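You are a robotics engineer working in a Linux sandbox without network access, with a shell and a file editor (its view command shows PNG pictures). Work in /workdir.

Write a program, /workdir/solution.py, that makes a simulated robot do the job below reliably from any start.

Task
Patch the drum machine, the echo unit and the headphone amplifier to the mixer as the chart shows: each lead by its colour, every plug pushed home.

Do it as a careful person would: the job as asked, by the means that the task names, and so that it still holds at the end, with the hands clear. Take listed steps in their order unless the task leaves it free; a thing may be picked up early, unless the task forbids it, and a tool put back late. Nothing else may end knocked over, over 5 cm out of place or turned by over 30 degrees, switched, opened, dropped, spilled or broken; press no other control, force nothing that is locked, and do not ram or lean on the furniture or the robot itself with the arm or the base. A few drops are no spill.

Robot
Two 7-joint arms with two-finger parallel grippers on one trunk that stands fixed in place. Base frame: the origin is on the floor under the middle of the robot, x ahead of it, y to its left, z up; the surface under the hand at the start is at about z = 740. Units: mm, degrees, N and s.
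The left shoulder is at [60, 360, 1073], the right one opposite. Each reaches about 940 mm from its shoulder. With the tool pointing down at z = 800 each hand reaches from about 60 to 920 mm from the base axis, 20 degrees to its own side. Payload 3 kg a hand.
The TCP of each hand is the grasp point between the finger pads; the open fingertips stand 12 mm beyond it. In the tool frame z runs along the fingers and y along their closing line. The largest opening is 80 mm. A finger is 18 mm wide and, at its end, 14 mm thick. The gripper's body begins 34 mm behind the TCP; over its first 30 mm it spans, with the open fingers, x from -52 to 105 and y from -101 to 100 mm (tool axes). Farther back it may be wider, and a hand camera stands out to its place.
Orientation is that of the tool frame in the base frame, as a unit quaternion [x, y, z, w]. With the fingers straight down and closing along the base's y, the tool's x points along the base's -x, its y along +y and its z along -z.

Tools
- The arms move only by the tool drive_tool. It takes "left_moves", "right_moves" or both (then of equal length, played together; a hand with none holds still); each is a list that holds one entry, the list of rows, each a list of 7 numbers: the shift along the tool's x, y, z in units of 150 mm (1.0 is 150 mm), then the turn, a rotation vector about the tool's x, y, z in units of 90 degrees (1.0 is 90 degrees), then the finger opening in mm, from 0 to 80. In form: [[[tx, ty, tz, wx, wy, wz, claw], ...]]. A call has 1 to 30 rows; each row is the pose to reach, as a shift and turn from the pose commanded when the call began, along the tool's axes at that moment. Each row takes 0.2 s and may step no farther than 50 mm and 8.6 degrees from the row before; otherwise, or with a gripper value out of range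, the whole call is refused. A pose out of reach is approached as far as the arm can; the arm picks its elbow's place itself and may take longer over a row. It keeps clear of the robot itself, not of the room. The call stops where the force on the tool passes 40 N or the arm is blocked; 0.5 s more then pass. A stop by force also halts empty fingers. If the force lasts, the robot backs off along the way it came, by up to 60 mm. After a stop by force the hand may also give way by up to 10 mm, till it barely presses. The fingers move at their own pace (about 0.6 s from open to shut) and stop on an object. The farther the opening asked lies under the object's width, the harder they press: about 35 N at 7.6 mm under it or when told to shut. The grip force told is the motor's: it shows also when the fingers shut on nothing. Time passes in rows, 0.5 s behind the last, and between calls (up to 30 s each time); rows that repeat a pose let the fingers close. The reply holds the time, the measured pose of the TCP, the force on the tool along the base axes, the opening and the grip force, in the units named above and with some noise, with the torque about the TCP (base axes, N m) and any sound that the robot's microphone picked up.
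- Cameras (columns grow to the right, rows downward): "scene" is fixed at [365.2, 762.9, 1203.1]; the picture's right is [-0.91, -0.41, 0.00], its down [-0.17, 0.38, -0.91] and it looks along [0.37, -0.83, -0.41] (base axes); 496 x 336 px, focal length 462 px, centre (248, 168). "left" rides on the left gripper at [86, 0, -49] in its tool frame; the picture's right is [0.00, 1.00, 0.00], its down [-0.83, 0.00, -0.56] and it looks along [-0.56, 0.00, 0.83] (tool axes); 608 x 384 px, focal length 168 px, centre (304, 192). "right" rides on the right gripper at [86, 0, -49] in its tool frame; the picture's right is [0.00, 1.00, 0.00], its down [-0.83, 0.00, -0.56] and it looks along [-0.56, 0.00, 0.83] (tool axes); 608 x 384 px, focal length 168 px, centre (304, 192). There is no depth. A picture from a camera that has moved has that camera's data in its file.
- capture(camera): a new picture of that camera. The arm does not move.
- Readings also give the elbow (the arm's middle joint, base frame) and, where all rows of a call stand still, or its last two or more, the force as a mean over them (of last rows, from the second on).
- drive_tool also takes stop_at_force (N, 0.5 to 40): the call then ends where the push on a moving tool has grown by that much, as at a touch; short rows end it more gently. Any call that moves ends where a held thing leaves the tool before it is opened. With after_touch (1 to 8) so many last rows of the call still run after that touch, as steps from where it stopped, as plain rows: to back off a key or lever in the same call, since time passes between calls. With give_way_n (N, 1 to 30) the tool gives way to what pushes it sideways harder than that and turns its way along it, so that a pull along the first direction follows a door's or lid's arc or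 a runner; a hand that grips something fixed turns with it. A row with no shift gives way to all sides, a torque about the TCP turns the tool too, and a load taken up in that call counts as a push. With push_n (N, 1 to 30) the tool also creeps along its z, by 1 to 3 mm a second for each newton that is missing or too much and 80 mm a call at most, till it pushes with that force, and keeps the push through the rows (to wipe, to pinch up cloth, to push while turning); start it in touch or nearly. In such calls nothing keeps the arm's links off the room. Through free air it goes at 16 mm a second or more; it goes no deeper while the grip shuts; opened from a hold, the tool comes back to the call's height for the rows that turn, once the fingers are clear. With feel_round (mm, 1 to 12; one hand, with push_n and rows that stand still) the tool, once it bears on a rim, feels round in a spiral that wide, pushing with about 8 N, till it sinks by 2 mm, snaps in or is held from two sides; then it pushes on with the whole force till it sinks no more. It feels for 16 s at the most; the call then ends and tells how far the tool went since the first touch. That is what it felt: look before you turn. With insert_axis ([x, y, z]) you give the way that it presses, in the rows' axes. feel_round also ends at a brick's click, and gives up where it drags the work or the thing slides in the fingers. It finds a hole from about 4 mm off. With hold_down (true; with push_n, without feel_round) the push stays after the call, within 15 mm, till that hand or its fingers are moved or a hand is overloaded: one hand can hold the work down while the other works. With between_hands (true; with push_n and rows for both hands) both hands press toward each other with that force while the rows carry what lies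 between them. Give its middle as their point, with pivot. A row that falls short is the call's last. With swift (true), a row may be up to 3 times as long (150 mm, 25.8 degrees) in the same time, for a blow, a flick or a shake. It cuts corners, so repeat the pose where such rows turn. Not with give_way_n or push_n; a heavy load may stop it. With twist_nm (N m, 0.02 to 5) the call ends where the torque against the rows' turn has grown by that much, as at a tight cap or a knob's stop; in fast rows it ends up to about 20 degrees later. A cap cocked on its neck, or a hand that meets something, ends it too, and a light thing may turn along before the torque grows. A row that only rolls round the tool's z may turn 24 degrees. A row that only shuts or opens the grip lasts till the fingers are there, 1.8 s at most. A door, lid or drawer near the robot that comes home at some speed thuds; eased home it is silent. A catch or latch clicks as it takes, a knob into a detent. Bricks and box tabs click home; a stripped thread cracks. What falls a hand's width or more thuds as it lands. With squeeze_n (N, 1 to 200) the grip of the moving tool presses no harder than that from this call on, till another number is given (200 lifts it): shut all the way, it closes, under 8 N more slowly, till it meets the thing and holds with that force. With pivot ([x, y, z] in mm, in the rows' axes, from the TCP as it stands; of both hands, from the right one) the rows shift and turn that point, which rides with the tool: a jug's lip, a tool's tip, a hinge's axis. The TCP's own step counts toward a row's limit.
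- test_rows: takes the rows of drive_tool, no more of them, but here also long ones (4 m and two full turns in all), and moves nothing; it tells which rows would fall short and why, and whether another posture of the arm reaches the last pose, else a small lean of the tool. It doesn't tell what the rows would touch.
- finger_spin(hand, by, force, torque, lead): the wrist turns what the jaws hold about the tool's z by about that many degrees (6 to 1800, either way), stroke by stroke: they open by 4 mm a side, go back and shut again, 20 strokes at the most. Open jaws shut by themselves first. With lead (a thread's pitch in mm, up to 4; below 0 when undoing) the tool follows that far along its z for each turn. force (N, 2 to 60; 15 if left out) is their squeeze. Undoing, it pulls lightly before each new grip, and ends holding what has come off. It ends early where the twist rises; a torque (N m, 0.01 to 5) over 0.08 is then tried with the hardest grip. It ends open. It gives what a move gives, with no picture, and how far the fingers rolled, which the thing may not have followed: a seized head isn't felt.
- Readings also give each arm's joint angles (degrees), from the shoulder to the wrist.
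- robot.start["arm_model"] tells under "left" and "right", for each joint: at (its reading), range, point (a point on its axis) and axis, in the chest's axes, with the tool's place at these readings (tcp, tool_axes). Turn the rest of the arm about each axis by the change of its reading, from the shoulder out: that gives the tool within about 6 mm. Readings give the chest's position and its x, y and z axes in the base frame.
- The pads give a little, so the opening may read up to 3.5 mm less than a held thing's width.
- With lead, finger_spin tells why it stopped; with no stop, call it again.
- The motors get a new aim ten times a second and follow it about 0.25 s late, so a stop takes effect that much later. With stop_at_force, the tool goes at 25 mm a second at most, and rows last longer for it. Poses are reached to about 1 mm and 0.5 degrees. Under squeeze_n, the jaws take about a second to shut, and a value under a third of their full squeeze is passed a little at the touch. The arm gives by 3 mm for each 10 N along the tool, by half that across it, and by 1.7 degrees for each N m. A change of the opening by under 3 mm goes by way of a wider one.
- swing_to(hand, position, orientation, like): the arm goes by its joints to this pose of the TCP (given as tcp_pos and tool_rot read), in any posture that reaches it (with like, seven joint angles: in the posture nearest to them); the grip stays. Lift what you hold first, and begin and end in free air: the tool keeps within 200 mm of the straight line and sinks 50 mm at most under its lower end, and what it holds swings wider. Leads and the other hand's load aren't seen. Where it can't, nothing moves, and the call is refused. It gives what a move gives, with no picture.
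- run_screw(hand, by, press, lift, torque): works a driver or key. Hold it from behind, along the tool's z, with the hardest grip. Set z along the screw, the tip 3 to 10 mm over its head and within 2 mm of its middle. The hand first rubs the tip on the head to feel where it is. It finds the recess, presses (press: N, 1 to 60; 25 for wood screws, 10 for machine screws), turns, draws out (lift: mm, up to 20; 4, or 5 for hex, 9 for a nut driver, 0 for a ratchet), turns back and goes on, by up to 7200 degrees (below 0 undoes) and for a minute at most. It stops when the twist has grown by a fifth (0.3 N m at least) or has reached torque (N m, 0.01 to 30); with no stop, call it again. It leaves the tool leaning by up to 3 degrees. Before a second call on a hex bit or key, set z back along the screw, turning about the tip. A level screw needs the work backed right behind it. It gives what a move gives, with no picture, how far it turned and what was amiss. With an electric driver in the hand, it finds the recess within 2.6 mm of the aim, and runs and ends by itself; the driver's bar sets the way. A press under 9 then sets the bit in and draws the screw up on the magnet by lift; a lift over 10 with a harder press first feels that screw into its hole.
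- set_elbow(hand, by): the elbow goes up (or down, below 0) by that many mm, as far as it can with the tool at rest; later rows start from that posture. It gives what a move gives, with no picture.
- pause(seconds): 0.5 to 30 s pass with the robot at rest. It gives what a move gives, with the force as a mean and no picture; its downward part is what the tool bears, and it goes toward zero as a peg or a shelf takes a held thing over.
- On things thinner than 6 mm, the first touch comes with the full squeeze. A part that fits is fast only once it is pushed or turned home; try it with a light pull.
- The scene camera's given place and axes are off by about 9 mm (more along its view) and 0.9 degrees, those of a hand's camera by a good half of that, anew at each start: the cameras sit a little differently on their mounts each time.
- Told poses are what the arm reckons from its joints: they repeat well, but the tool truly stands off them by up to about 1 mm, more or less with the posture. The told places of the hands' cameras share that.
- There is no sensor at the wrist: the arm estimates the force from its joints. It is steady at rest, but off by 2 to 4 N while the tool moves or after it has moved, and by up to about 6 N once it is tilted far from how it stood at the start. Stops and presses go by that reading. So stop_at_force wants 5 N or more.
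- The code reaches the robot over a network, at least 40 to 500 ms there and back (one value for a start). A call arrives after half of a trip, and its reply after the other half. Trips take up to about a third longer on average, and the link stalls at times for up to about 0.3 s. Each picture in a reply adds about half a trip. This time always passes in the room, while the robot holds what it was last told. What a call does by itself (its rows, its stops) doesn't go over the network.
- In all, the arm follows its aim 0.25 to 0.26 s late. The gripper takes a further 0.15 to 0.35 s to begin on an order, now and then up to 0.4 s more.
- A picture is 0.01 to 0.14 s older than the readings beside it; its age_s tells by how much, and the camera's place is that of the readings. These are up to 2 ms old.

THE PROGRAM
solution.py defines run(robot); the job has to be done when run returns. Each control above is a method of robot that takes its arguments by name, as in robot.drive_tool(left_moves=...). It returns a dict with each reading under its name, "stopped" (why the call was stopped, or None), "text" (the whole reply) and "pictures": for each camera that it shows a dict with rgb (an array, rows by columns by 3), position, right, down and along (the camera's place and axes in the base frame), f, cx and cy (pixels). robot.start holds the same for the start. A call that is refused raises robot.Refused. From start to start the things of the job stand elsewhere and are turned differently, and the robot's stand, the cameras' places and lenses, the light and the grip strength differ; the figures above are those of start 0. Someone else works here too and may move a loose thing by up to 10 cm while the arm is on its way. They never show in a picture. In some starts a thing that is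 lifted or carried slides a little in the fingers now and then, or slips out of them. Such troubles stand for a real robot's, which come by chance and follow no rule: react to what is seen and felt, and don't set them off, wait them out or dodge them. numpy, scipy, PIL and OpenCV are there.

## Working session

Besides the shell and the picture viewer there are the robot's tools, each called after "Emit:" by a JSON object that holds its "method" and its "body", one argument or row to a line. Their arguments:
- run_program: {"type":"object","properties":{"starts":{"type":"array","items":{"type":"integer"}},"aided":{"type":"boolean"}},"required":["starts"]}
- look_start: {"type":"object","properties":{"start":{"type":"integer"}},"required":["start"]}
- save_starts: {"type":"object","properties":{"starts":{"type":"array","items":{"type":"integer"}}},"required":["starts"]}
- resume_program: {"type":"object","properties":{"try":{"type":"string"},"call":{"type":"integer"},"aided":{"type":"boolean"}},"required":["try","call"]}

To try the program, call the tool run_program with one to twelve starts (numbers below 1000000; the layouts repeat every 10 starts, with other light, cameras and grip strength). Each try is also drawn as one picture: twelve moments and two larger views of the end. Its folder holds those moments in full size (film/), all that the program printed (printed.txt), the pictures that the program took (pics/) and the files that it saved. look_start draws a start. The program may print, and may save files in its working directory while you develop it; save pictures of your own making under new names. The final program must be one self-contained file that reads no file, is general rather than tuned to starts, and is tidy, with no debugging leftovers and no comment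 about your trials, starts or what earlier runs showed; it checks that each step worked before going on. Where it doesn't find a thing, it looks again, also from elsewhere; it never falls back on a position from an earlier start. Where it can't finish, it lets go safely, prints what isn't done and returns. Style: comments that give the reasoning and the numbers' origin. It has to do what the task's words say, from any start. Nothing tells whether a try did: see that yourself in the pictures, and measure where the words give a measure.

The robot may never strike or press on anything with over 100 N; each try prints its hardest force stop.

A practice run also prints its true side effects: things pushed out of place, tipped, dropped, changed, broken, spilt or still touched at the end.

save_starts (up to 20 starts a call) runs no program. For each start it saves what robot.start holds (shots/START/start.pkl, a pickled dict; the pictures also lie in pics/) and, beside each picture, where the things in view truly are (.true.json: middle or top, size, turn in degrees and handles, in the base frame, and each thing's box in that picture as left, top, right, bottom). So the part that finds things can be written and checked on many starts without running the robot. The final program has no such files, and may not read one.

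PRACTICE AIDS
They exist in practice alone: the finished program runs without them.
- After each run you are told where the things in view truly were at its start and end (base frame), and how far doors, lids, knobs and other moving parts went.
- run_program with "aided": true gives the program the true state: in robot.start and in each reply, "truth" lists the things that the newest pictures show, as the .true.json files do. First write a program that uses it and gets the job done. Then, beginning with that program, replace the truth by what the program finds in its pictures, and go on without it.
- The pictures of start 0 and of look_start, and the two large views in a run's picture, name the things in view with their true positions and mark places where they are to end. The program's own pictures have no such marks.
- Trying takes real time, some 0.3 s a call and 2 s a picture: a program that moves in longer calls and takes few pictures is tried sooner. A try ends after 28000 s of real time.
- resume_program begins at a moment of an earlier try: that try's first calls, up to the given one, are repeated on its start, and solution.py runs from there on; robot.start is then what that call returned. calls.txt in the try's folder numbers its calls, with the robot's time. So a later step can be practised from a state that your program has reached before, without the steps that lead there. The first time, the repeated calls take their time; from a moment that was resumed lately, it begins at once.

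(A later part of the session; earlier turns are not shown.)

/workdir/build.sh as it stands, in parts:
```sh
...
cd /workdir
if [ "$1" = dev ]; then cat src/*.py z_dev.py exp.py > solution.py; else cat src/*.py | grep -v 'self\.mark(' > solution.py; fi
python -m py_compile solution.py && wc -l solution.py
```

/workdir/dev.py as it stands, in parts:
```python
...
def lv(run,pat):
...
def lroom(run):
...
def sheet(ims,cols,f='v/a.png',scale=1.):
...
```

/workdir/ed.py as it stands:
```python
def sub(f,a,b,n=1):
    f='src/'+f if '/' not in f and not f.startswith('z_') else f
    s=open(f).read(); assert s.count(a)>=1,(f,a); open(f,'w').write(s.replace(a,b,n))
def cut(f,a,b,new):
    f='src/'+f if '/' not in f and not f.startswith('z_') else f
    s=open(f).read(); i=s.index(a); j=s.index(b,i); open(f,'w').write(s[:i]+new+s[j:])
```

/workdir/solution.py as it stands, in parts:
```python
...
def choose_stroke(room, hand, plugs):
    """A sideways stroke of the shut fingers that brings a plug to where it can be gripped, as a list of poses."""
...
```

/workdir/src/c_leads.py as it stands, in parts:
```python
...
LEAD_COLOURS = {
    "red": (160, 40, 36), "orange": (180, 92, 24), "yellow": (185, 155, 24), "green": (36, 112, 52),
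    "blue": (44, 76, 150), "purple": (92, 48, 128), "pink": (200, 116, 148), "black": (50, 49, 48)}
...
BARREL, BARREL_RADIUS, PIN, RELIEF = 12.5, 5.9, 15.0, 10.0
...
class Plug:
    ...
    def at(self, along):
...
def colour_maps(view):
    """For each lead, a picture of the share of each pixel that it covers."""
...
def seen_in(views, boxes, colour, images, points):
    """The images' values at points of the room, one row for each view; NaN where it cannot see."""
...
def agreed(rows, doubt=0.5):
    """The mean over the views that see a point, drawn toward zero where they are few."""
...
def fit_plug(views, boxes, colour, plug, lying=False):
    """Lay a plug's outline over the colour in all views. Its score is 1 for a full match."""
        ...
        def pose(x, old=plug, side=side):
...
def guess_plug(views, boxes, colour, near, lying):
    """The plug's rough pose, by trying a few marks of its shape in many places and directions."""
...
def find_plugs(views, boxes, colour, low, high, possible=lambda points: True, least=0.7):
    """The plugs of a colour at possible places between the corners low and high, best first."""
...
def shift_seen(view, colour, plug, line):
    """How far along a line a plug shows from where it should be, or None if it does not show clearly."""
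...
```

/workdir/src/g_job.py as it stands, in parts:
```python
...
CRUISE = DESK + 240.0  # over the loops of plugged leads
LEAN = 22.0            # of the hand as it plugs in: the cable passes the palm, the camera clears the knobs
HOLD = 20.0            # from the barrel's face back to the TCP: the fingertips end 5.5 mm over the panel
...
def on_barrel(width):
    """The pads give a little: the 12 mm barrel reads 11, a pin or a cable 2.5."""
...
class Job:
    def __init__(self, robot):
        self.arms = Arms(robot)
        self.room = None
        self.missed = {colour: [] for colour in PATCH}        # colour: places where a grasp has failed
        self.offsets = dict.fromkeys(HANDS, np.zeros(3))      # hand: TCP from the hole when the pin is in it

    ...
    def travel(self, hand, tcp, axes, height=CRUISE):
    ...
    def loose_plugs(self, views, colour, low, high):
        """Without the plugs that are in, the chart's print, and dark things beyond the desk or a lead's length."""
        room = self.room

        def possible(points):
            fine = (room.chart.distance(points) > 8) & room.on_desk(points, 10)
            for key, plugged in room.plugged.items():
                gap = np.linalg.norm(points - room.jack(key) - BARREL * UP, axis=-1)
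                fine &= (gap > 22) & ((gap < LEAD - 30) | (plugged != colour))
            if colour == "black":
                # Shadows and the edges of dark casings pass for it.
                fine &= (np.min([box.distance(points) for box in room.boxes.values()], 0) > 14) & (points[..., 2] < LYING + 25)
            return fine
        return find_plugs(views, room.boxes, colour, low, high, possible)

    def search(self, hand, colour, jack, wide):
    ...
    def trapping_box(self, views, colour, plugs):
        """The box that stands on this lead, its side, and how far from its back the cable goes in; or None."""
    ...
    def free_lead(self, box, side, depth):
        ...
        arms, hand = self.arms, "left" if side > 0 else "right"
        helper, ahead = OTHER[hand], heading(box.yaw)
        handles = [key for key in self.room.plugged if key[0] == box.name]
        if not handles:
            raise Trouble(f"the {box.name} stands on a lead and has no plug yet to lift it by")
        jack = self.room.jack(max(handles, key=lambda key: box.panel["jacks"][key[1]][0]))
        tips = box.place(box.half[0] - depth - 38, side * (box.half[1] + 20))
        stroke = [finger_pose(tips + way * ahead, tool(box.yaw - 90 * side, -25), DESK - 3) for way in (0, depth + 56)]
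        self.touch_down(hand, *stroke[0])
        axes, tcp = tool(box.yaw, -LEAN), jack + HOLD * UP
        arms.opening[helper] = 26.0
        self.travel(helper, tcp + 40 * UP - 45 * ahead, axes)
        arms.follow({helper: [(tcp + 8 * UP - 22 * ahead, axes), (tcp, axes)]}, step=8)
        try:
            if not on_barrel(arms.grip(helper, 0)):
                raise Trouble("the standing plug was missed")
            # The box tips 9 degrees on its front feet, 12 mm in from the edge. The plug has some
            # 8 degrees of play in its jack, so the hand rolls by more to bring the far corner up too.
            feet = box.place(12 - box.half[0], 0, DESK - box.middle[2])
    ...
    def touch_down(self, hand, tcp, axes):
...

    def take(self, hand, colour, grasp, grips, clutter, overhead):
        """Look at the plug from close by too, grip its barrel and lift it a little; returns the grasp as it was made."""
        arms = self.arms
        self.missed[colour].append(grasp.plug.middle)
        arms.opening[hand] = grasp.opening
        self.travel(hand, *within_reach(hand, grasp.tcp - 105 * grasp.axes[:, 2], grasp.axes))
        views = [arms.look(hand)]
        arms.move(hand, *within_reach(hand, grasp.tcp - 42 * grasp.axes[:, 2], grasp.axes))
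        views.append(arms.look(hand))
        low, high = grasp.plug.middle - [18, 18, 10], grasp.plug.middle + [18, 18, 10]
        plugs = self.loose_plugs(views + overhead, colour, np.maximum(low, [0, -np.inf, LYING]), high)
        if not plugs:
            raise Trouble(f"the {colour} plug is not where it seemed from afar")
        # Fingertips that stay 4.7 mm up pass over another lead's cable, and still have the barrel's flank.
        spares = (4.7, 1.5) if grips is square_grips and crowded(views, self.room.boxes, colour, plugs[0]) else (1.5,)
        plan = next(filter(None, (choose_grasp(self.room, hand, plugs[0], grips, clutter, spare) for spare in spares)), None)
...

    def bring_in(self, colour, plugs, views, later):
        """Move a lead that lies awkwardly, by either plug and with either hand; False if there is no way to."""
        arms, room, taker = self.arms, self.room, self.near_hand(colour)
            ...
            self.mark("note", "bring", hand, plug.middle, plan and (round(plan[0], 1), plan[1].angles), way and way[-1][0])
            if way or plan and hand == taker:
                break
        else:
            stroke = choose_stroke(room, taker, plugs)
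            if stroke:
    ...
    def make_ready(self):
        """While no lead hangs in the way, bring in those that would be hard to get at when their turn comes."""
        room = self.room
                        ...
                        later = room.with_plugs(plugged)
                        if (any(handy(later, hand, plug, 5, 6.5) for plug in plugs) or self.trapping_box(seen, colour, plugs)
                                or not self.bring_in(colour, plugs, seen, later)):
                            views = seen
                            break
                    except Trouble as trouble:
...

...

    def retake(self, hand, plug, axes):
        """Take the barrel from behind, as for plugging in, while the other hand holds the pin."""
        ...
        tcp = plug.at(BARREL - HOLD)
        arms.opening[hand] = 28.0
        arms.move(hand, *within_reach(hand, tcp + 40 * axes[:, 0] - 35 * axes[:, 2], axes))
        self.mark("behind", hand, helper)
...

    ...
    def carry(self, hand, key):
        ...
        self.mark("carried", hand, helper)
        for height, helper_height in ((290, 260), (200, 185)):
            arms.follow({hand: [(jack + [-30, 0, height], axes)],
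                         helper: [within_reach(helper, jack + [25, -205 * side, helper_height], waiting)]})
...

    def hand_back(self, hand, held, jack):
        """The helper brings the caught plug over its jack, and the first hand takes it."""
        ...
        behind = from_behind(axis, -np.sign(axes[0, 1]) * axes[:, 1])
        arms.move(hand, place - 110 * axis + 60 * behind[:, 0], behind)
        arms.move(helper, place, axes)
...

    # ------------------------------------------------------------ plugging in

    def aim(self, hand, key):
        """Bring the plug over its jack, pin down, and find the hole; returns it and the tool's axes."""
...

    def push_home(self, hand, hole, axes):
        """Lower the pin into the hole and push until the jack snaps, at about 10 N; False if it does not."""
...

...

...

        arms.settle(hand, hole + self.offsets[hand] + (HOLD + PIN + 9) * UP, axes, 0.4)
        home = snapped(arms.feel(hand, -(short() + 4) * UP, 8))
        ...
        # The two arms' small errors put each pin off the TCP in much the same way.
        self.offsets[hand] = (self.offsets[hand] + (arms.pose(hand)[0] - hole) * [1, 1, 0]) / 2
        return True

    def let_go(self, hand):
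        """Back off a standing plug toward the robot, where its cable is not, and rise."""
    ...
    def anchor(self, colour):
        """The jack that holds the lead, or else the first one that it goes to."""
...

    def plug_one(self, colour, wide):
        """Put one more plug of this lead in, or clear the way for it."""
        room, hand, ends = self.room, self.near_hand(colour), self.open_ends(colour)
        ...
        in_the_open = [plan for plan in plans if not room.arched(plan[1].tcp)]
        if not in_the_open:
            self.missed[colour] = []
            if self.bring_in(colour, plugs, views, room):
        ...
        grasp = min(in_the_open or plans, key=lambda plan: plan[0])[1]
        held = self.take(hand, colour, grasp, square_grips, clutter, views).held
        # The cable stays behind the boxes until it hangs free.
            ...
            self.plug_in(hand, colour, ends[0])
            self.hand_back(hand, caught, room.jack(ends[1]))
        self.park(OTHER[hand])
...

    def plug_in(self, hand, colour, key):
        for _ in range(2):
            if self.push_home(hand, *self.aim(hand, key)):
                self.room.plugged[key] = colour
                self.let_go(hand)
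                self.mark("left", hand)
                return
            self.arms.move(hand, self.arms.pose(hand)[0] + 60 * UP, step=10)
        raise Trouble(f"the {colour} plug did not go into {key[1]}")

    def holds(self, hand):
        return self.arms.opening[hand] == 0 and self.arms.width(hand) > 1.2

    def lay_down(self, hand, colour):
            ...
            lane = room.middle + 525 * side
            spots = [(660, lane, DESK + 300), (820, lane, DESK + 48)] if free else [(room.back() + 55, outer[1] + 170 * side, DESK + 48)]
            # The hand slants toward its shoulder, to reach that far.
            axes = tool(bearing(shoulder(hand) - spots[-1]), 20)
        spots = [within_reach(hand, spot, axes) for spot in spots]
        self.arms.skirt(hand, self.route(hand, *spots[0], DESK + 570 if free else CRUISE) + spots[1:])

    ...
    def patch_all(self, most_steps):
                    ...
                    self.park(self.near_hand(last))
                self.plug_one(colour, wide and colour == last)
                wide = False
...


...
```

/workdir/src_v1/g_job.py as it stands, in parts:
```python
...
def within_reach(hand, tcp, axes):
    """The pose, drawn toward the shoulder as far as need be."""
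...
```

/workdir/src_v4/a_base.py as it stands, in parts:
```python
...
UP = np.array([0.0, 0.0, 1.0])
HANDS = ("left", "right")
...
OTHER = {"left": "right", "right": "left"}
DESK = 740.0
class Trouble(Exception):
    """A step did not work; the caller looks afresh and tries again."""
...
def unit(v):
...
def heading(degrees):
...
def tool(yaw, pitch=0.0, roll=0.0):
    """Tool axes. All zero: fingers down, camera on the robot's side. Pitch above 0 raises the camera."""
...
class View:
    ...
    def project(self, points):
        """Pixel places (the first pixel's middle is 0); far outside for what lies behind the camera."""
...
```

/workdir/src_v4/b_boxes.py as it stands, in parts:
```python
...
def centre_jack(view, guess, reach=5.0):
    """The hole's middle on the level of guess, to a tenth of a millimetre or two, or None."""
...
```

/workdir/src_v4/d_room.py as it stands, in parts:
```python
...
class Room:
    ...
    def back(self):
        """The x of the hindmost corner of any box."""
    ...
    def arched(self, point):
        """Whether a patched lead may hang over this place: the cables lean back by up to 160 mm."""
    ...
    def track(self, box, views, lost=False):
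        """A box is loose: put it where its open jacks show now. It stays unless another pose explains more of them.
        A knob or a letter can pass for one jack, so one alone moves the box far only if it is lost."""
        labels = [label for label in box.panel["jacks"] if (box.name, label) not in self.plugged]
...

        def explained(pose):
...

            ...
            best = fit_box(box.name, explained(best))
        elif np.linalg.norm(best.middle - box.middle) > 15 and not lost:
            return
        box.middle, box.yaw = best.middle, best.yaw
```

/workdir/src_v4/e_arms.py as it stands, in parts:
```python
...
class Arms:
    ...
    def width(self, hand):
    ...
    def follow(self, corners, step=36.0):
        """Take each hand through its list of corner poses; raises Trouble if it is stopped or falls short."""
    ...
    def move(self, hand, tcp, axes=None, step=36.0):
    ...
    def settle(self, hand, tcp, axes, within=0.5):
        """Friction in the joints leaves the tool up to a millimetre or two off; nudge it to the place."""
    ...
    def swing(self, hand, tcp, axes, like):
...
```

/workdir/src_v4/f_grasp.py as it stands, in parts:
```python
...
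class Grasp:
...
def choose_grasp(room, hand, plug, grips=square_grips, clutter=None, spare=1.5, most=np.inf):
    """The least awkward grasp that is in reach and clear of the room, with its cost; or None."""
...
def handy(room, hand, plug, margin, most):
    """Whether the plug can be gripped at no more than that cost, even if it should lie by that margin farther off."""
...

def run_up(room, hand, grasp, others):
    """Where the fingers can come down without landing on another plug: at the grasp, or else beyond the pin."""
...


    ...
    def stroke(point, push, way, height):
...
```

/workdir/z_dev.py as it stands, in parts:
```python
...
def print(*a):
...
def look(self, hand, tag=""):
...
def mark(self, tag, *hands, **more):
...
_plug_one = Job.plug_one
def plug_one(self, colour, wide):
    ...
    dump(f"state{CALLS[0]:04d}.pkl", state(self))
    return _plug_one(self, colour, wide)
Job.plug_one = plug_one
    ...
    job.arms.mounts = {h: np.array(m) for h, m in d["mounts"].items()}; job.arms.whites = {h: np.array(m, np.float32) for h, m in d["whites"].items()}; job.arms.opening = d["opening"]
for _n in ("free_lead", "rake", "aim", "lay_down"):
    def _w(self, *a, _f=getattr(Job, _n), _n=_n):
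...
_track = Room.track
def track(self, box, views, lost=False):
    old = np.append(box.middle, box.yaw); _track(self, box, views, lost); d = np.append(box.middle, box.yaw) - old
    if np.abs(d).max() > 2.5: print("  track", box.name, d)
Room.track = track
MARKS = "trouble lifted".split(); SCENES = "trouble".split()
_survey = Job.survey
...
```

View /workdir/v/a.png

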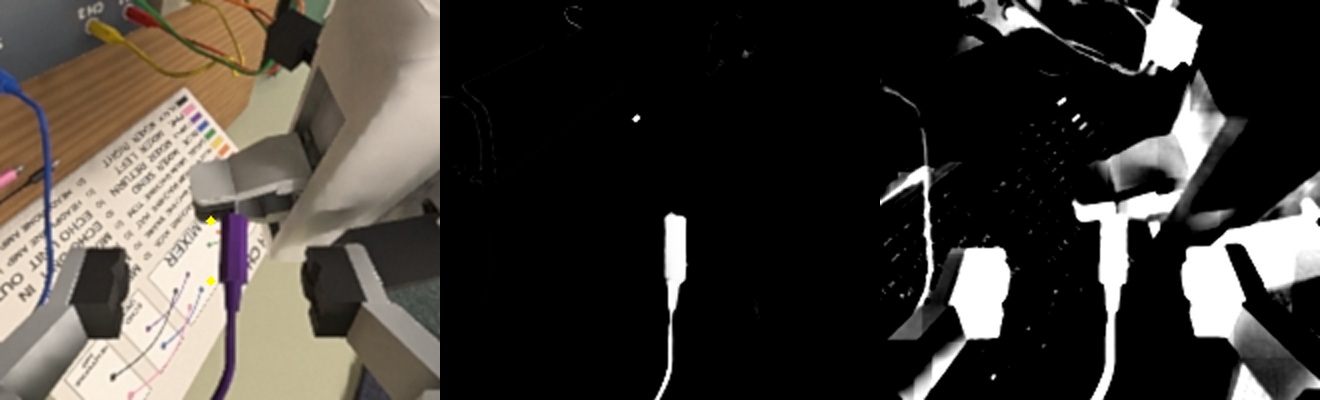

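```bash
cd /workdir; python - <<'E'
exec(open('ed.py').read())
# ---- covered plugs
sub('f_grasp.py','''def run_up(room''','''def covered(views, boxes, colour, plug):
    """Whether close views show another lead's cable across the barrel, where the fingers would trap it."""
    spots = plug.at(np.arange(-12, 13, 3))[:, None] + np.multiply.outer(np.arange(-3, 4), unit(np.cross(UP, plug.axis))) + 6 * UP
    for other in set(LEAD_COLOURS) - {colour, "black"}:
        shown = agreed(seen_in(views, boxes, None, [colour_maps(v)[other] - colour_maps(v)[colour] for v in views], spots), 0.01)
        if (shown.max(1) > 0.5).sum() > 1:
            return True
    return False


def run_up(room''')
E
cat > t47.py <<'E'
exec(open('dev.py').read())
import re,sys
for d in sorted(glob.glob(f'runs/{sys.argv[1]}')):
    r=d[5:]; R=lroom(r); F=sorted(glob.glob(d+'/v*_take.pkl')); notes=[]; col=None
    for l in open(d+'/log.txt'):
        m=re.match(r'== (ready )?(\w+) ',l)
        if m: col=m[2]
        m=re.match(r'  note spares \(.*?\) \[(.*?)\] ([\d.]+)',l)
        if m: notes.append((col,np.array(m[1].split(),float)))
    n=0
    for a,b in zip(F[::2],F[1::2]):
        V=lv(r,a.split('/')[-1][:4])+lv(r,b.split('/')[-1][:4]); aim=V[1].tcp+42*V[1].tool[:,2]
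        k=[i for i,(c,p) in enumerate(notes[:3]) if np.linalg.norm(p-aim)<22]
        if not k: continue
        c,p=notes.pop(k[0]); pl=fit_plug(V,R.boxes,c,guess_plug(V,R.boxes,c,p,True),True); n+=1
        if covered(V,R.boxes,c,pl): print(r,V[1].name,c,p,'COVERED')
    print(r,n)
E
(python t47.py '026_start2[1378]' > /tmp/a.txt & python t47.py '026_start[23][0459]' > /tmp/b.txt; wait); cat /tmp/a.txt /tmp/b.txt
```

```text
026_start21 10
026_start23 9
026_start27 9
026_start28 9
026_start29 9
026_start30 9
026_start34 8
026_start35 10
```

```bash
cd /workdir; cat > t48.py <<'E'
exec(open('dev.py').read())
r='026_start34'; R=lroom(r); V=lv(r,'v038')+lv(r,'v039'); p=np.array([840.7,389.6,746]); c='yellow'
plug=fit_plug(V,R.boxes,c,guess_plug(V,R.boxes,c,p,True),True); print(plug.middle,plug.axis,plug.score)
spots = plug.at(np.arange(-21, 13, 3))[:, None] + np.multiply.outer(np.arange(-7, 8,2), unit(np.cross(UP, plug.axis))) + 6 * UP
print(agreed(seen_in(V, R.boxes, None, [colour_maps(v)['green'] for v in V], spots), 0.01).round(1))
ims=[]
for v in V:
    u,w=v.project(plug.middle).round().astype(int); S=np.s_[w-50:w+40,u-45:u+45]
    ims+=[v.rgb[S],np.dstack([colour_maps(v)[k] for k in ('yellow','green','black')])[S]*255]
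sheet(ims,4,scale=4)
E
python t48.py
```

```text
[840.72 390.5  746.  ] [0.05 1.   0.  ] 0.6120605311448615
[[0.  0.8 0.9 0.  0.  0.  0.  0. ]
 [0.  0.6 0.9 0.  0.  0.  0.  0. ]
 [0.  0.1 0.8 0.  0.  0.  0.  0. ]
 [0.  0.9 0.5 0.  0.  0.  0.  0. ]
 [0.  0.9 0.1 0.  0.  0.  0.  0. ]
 [0.3 0.9 0.  0.  0.  0.  0.  0. ]
 [0.9 0.8 0.  0.  0.  0.  0.  0. ]
 [1.  0.4 0.  0.  0.  0.  0.  0. ]
 [0.9 0.  0.  0.  0.  0.  0.  0. ]
 [0.8 0.  0.  0.  0.  0.  0.  0. ]
 [0.5 0.  0.  0.  0.  0.  0.  0. ]
 [0.2 0.  0.  0.  0.  0.  0.  0. ]]
```

View /workdir/v/a.png

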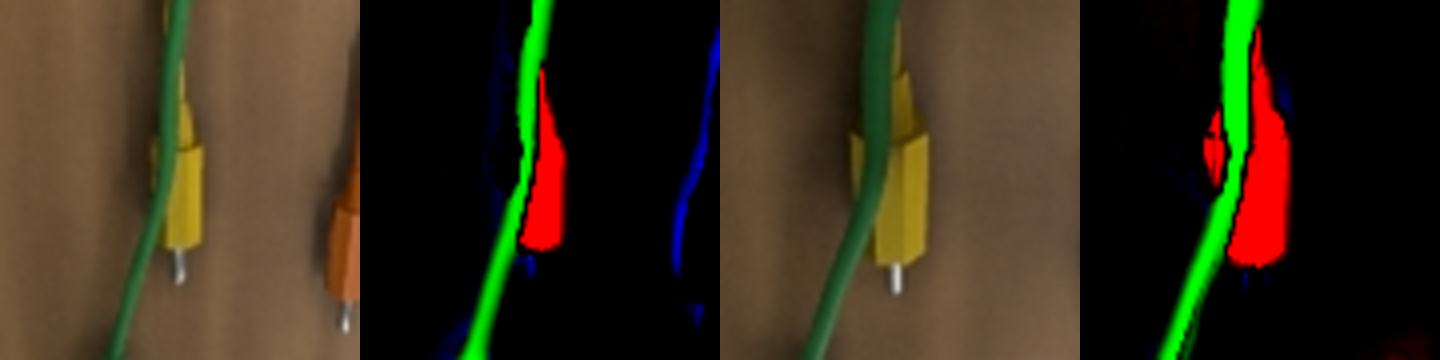

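```bash
cd /workdir; python - <<'E'
exec(open('ed.py').read())
sub('f_grasp.py','np.arange(-12, 13, 3))[:, None] + np.multiply.outer(np.arange(-3, 4)','np.arange(-15, 13, 3))[:, None] + np.multiply.outer(np.arange(-5, 6)')
g='g_job.py'
# standing plugs are never loose
sub(g,'''        return find_plugs(views, room.boxes, colour, low, high, possible)
''','''        # One that stands pin down is in a jack, even where none is expected.
        return [plug for plug in find_plugs(views, room.boxes, colour, low, high, possible) if plug.axis[2] > -0.85]
''')
# elbow out for the sweep
sub(g,'''        self.touch_down(hand, *stroke[0])
        axes, tcp = tool(box.yaw, -LEAN), jack + HOLD * UP
''','''        # The sweeping arm turns its elbow outward, or the other arm would keep off from it.
        above = np.array([*stroke[0][0][:2], CRUISE])
        self.travel(hand, above, stroke[0][1])
        arms.swing(hand, above, stroke[0][1], like=[-26, 17, 35, 117, 21, 47, -96])
        self.touch_down(hand, *stroke[0])
        axes, tcp = tool(box.yaw, -LEAN), jack + HOLD * UP
''')
# covered
sub(g,'''        # Fingertips that stay 4.7 mm''','''        if fussy and covered(views, self.room.boxes, colour, plugs[0]):
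            raise Trouble(f"another lead lies across the {colour} plug")
        # Fingertips that stay 4.7 mm''')
sub(g,'def take(self, hand, colour, grasp, grips, clutter, overhead):','def take(self, hand, colour, grasp, grips, clutter, overhead, fussy=False):')
sub(g,'held = self.take(hand, colour, grasp, square_grips, clutter, views).held','held = self.take(hand, colour, grasp, square_grips, clutter, views, fussy).held')
# lazy fetching
sub(g,'''        """While no lead hangs in the way, bring in those that would be hard to get at when their turn comes."""''',
'''        """While no lead hangs in the way, move those that could not be got at when their turn comes.
        All others stay until then, so that none comes to lie on top of an earlier one."""''')
cut(g,'''                        if (any(handy(later''','''                            views = seen
''','''                        if (any(not later.arched(p.middle) and choose_grasp(later, hand, p, askew_grips) for p in plugs)
                                or self.trapping_box(seen, colour, plugs) or not self.bring_in(colour, plugs, seen, later)):
''')
sub(g,'''    def plug_one(self, colour, wide):
        """Put one more plug of this lead in, or clear the way for it."""''','''    def plug_one(self, colour, wide, fussy):
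        """Patch this lead, or clear the way for that. Look far and wide for it, and be fussy about the grasp, if so told."""''')
sub(g,'''        if not in_the_open:
''','''        if not in_the_open or fussy and not tethered and not any(handy(room, hand, plug, 5, 6.5) for plug in plugs):
''')
sub(g,'self.plug_one(colour, wide and colour == last)','self.plug_one(colour, wide and colour == last, fussy=steps[colour] < 3)')
# retake
sub(g,'def retake(self, hand, plug, axes):','def retake(self, hand, plug, axes, opening=28.0):')
sub(g,'''        arms.opening[hand] = 28.0
        arms.move(hand, *within_reach(hand, tcp + 40''','''        arms.opening[hand] = opening
        arms.move(hand, *within_reach(hand, tcp + 40''')
sub(g,'def hand_back(self, hand, held, jack):','def hand_back(self, hand, colour, held, jack):')
sub(g,'self.hand_back(hand, caught,','self.hand_back(hand, colour, caught,')
cut(g,'''        arms.move(hand, place - 110 * axis''','''    # ------------------------------------------------------------ plugging in''','''        arms.opening[hand] = 50.0
        arms.move(hand, place - 110 * axis + 60 * behind[:, 0], behind)
        arms.move(helper, place, axes)
        if not self.holds(helper):
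            raise Trouble("the plug slipped out")
        tcp, axes = arms.pose(helper)
        plug, outward = Plug(tcp + axes @ held.middle, axis), behind[:, 1] * np.sign(behind[:, 1] @ axes[:, 2])
        arms.move(hand, *within_reach(hand, plug.at(BARREL - HOLD) + 40 * behind[:, 0] - 35 * behind[:, 2], behind))
        # The pin may have slid along the helper's pads. A finger has 27 mm of room toward the helper's palm.
        shift = shift_seen(arms.look(hand), colour, plug, outward)
        self.mark("note", "shift", shift)
        plug.middle += (shift or 0) * outward
        self.retake(hand, plug, behind, 50.0 if shift is None else float(np.clip(2 * (27 + shift), 26, 40)))

''')
# approach from the front
cut(g,'''    def aim(self''','''    def push_home''','''    def aim(self, hand, key, anchor):
        """Bring the plug over its jack, pin down, and find the hole; returns it and the tool's axes.

        Coming down on a patched lead would press it over the jack. So the hand comes down in front of the
        leads' loops and pushes them back. It crosses them nearer to the lead's other end, at anchor, for slack.
        """
        arms, box, jack = self.arms, self.room.boxes[key[0]], self.room.jack(key)
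        axes, ahead, top = tool(box.yaw, -LEAN), heading(box.yaw), jack + 0.2 * (anchor - jack) + 200 * UP
        corners = [within_reach(hand, place, axes) for place in (top, top - 70 * ahead, jack - 70 * ahead + 85 * UP)]
        corners, known = corners[arms.pose(hand)[0][0] < jack[0] - 40:], False
        for height, yaw in ((50, 0), (60, 14), (60, -14)):
            corners.append(within_reach(hand, jack - 30 * ahead + (HOLD + PIN + height) * UP, tool(box.yaw + yaw, -LEAN)))
            arms.follow({hand: corners}, step=24)
            if not on_barrel(arms.width(hand)) or arms.opening[OTHER[hand]] == 0 and not self.holds(OTHER[hand]):
                raise Trouble("the plug slipped out")
            self.mark("hover", hand)
            known |= self.room.track(box, [arms.look(hand)], lost=yaw != 0)
            axes, jack, corners = tool(box.yaw + yaw, -LEAN), self.room.jack(key), []
            arms.move(hand, jack + (HOLD + PIN + 22) * UP, axes, step=16)
            hole = centre_jack(arms.look(hand), jack, 9.0)
            if hole is not None:
                box.middle += hole - jack
                return hole, axes
        # A cable hides the hole. The box's other jacks tell where it is; a box with a plug in it has been seen lately.
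        if known or any(name == box.name for name, _ in self.room.plugged):
            return jack, axes
        raise Trouble(f"{key[1]} of the {key[0]} is not in sight")

''')
sub(g,'''        for height, helper_height in ((290, 260), (200, 185)):
            arms.follow({hand: [(jack + [-30, 0, height], axes)],''','''        for place, helper_height in (([-30, 0, 290], 260), ([-70, 0, 200], 185)):
            arms.follow({hand: [(jack + place, axes)],''')
cut(g,'''    def plug_in(self''','''    def holds''','''    def plug_in(self, hand, colour, key):
        # The barrel can sit off only across the pads' width, which lies along the box's depth.
        for off in (0, 0, 6, -6):
            hole, axes = self.aim(hand, key, self.anchor(colour))
            if self.push_home(hand, hole, axes, off * heading(self.room.boxes[key[0]].yaw)):
                self.room.plugged[key] = colour
                self.let_go(hand)
                self.mark("left", hand)
                return
            self.arms.move(hand, self.arms.pose(hand)[0] + 60 * UP, step=10)
        raise Trouble(f"the {colour} plug did not go into {key[1]}")

''')
sub(g,'def push_home(self, hand, hole, axes):','def push_home(self, hand, hole, axes, off):')
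sub(g,'arms.settle(hand, hole + self.offsets[hand] + (HOLD','arms.settle(hand, hole + self.offsets[hand] + off + (HOLD')
sub(g,'''        self.offsets[hand] = (self.offsets[hand] + (arms.pose(hand)[0] - hole) * [1, 1, 0]) / 2
''','''        self.offsets[hand] += np.clip((arms.pose(hand)[0] - hole - self.offsets[hand]) * [1, 1, 0], -2, 2) / 2
''')
sub(g,'self.offsets = dict.fromkeys(HANDS, np.zeros(3))      #','self.offsets = {hand: np.zeros(3) for hand in HANDS}  #')
# tethered lay-down keeps the cable slack
sub(g,'''            spots = [(660, lane, DESK + 300), (820, lane, DESK + 48)] if free else [(room.back() + 55, outer[1] + 170 * side, DESK + 48)]
''','''            spots = [(660, lane, DESK + 300), (820, lane, DESK + 48)] if free else [
                (outer[0], outer[1] + 50 * side, CRUISE), (room.back() + 40, outer[1] + 160 * side, DESK + 130),
                (room.back() + 55, outer[1] + 180 * side, DESK + 48)]
''')
d='d_room.py'
sub(d,'''        A knob or a letter can pass for one jack, so one alone moves the box far only if it is lost."""''','''        A knob or a letter can pass for one jack, so one alone moves the box far only if it is lost and has no other.
        Returns whether the box was seen."""''')
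sub(d,'''> 15 and not lost:
            return
        box.middle, box.yaw = best.middle, best.yaw''','''> 15 and not (lost and len(labels) == 1):
            return False
        box.middle, box.yaw = best.middle, best.yaw
        return bool(explained(best))''')
z='z_dev.py'
sub(z,'def plug_one(self, colour, wide):','def plug_one(self, colour, wide, fussy):')
sub(z,'return _plug_one(self, colour, wide)','return _plug_one(self, colour, wide, fussy)')
sub(z,'_track(self, box, views, lost); d','seen = _track(self, box, views, lost); d')
sub(z,'''print("  track", box.name, d)
''','''print("  track", box.name, d)
    return seen
''')
sub(z,'MARKS = "trouble lifted".split()','MARKS = "trouble lifted caught".split()')
sub(z,'for _n in ("free_lead", "rake", "aim", "lay_down"):','for _n in ("free_lead", "rake", "aim", "lay_down"):')
E
(python t47.py '026_start2[1378]' > /tmp/a.txt & python t47.py '026_start[23][0459]' > /tmp/b.txt; wait); cat /tmp/a.txt /tmp/b.txt; grep -n "def plug_one" -A42 src/g_job.py
```

```text
026_start21 10
026_start23 9
026_start27 9
026_start28 9
026_start29 9
026_start30 9
026_start34 v039_l_take yellow [840.7 389.6 746. ] COVERED
026_start34 8
026_start35 10
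573:    def plug_one(self, colour, wide, fussy):
574-        """Patch this lead, or clear the way for that. Look far and wide for it, and be fussy about the grasp, if so told."""
575-        room, hand, ends = self.room, self.near_hand(colour), self.open_ends(colour)
576-        side, tethered, anchor = SIDE[hand], len(ends) == 1, self.anchor(colour)
577-        if abs(self.arms.joints(hand)[2]) > 40:
578-            self.park(hand)
579-        plugs, views = self.search(hand, colour, anchor, wide)
580-        trap = not tethered and self.trapping_box(views, colour, plugs)
581-        if trap:
582-            return self.free_lead(*trap)
583-        clutter = clutter_measure(views, room.boxes, colour)
584-        plans = [choose_grasp(room, hand, plug, square_grips, clutter) for plug in self.untried(colour, plugs)]
585-        plans = [(cost + 15 * (1 - grasp.plug.score), grasp) for cost, grasp in filter(None, plans)]
586-        self.mark("plans", plugs=plugs, plans=plans)
587-        # Under a patched lead the hand may hook it and drag its box along, so that is the last resort.
588-        in_the_open = [plan for plan in plans if not room.arched(plan[1].tcp)]
589-        if not in_the_open or fussy and not tethered and not any(handy(room, hand, plug, 5, 6.5) for plug in plugs):
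590-            self.missed[colour] = []
591-            if self.bring_in(colour, plugs, views, room):
592-                return None
593-        if not plans:
594-            raise Trouble("the plug lies where the hand cannot get at it")
595-        grasp = min(in_the_open or plans, key=lambda plan: plan[0])[1]
596-        held = self.take(hand, colour, grasp, square_grips, clutter, views, fussy).held
597-        # The cable stays behind the boxes until it hangs free.
598-        x, y, z = self.arms.pose(hand)[0]
599-        x = max(x, room.back() + 45)
600-        if tethered:
601-            place = np.array([min(anchor[0] + 20, 710), np.clip(anchor[1], -300, 300), DESK + 290])
602-            self.regrip(hand, held, [(x, y, max(z, DESK + 120)), (x, (y + place[1]) / 2, DESK + 250)], place)
603-        else:
604-            self.regrip(hand, held, [(x, y, DESK + up) for up in (120, 370, 570)], np.array([640.0, 180 * side, DESK + 580]))
605-            # The outer end goes first. The other way round, the cable would curl under the second plug.
606-            caught = self.catch(hand, colour)
607-            self.carry(hand, ends[0])
608-            self.plug_in(hand, colour, ends[0])
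609-            self.hand_back(hand, colour, caught, room.jack(ends[1]))
610-        self.park(OTHER[hand])
611-        return self.plug_in(hand, colour, ends[-1])
612-
613-    def plug_in(self, hand, colour, key):
614-        # The barrel can sit off only across the pads' width, which lies along the box's depth.
615-        for off in (0, 0, 6, -6):
```

```bash
cd /workdir; python - <<'E'
exec(open('ed.py').read())
g='g_job.py'
sub(g,'''    def bring_in(self, colour, plugs, views, later):
        """Move a lead that lies awkwardly, by either plug and with either hand; False if there is no way to."""''','''    def bring_in(self, colour, plugs, views, later, must=True):
        """Move a lead that lies awkwardly, by either plug and with either hand; False if there is no way to.
        If it must be moved, it may also be laid out anew or be pushed."""''')
sub(g,'if way or plan and hand == taker:','if way or must and plan and hand == taker:')
sub(g,'stroke = choose_stroke(room, taker, plugs)','stroke = must and choose_stroke(room, taker, plugs)')
sub(g,'if self.bring_in(colour, plugs, views, room):','if self.bring_in(colour, plugs, views, room, must=not in_the_open):')
E
: > exp.py; ./build.sh dev; python -m pyflakes solution.py 2>/dev/null | head
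```

```text
1869 solution.py
```

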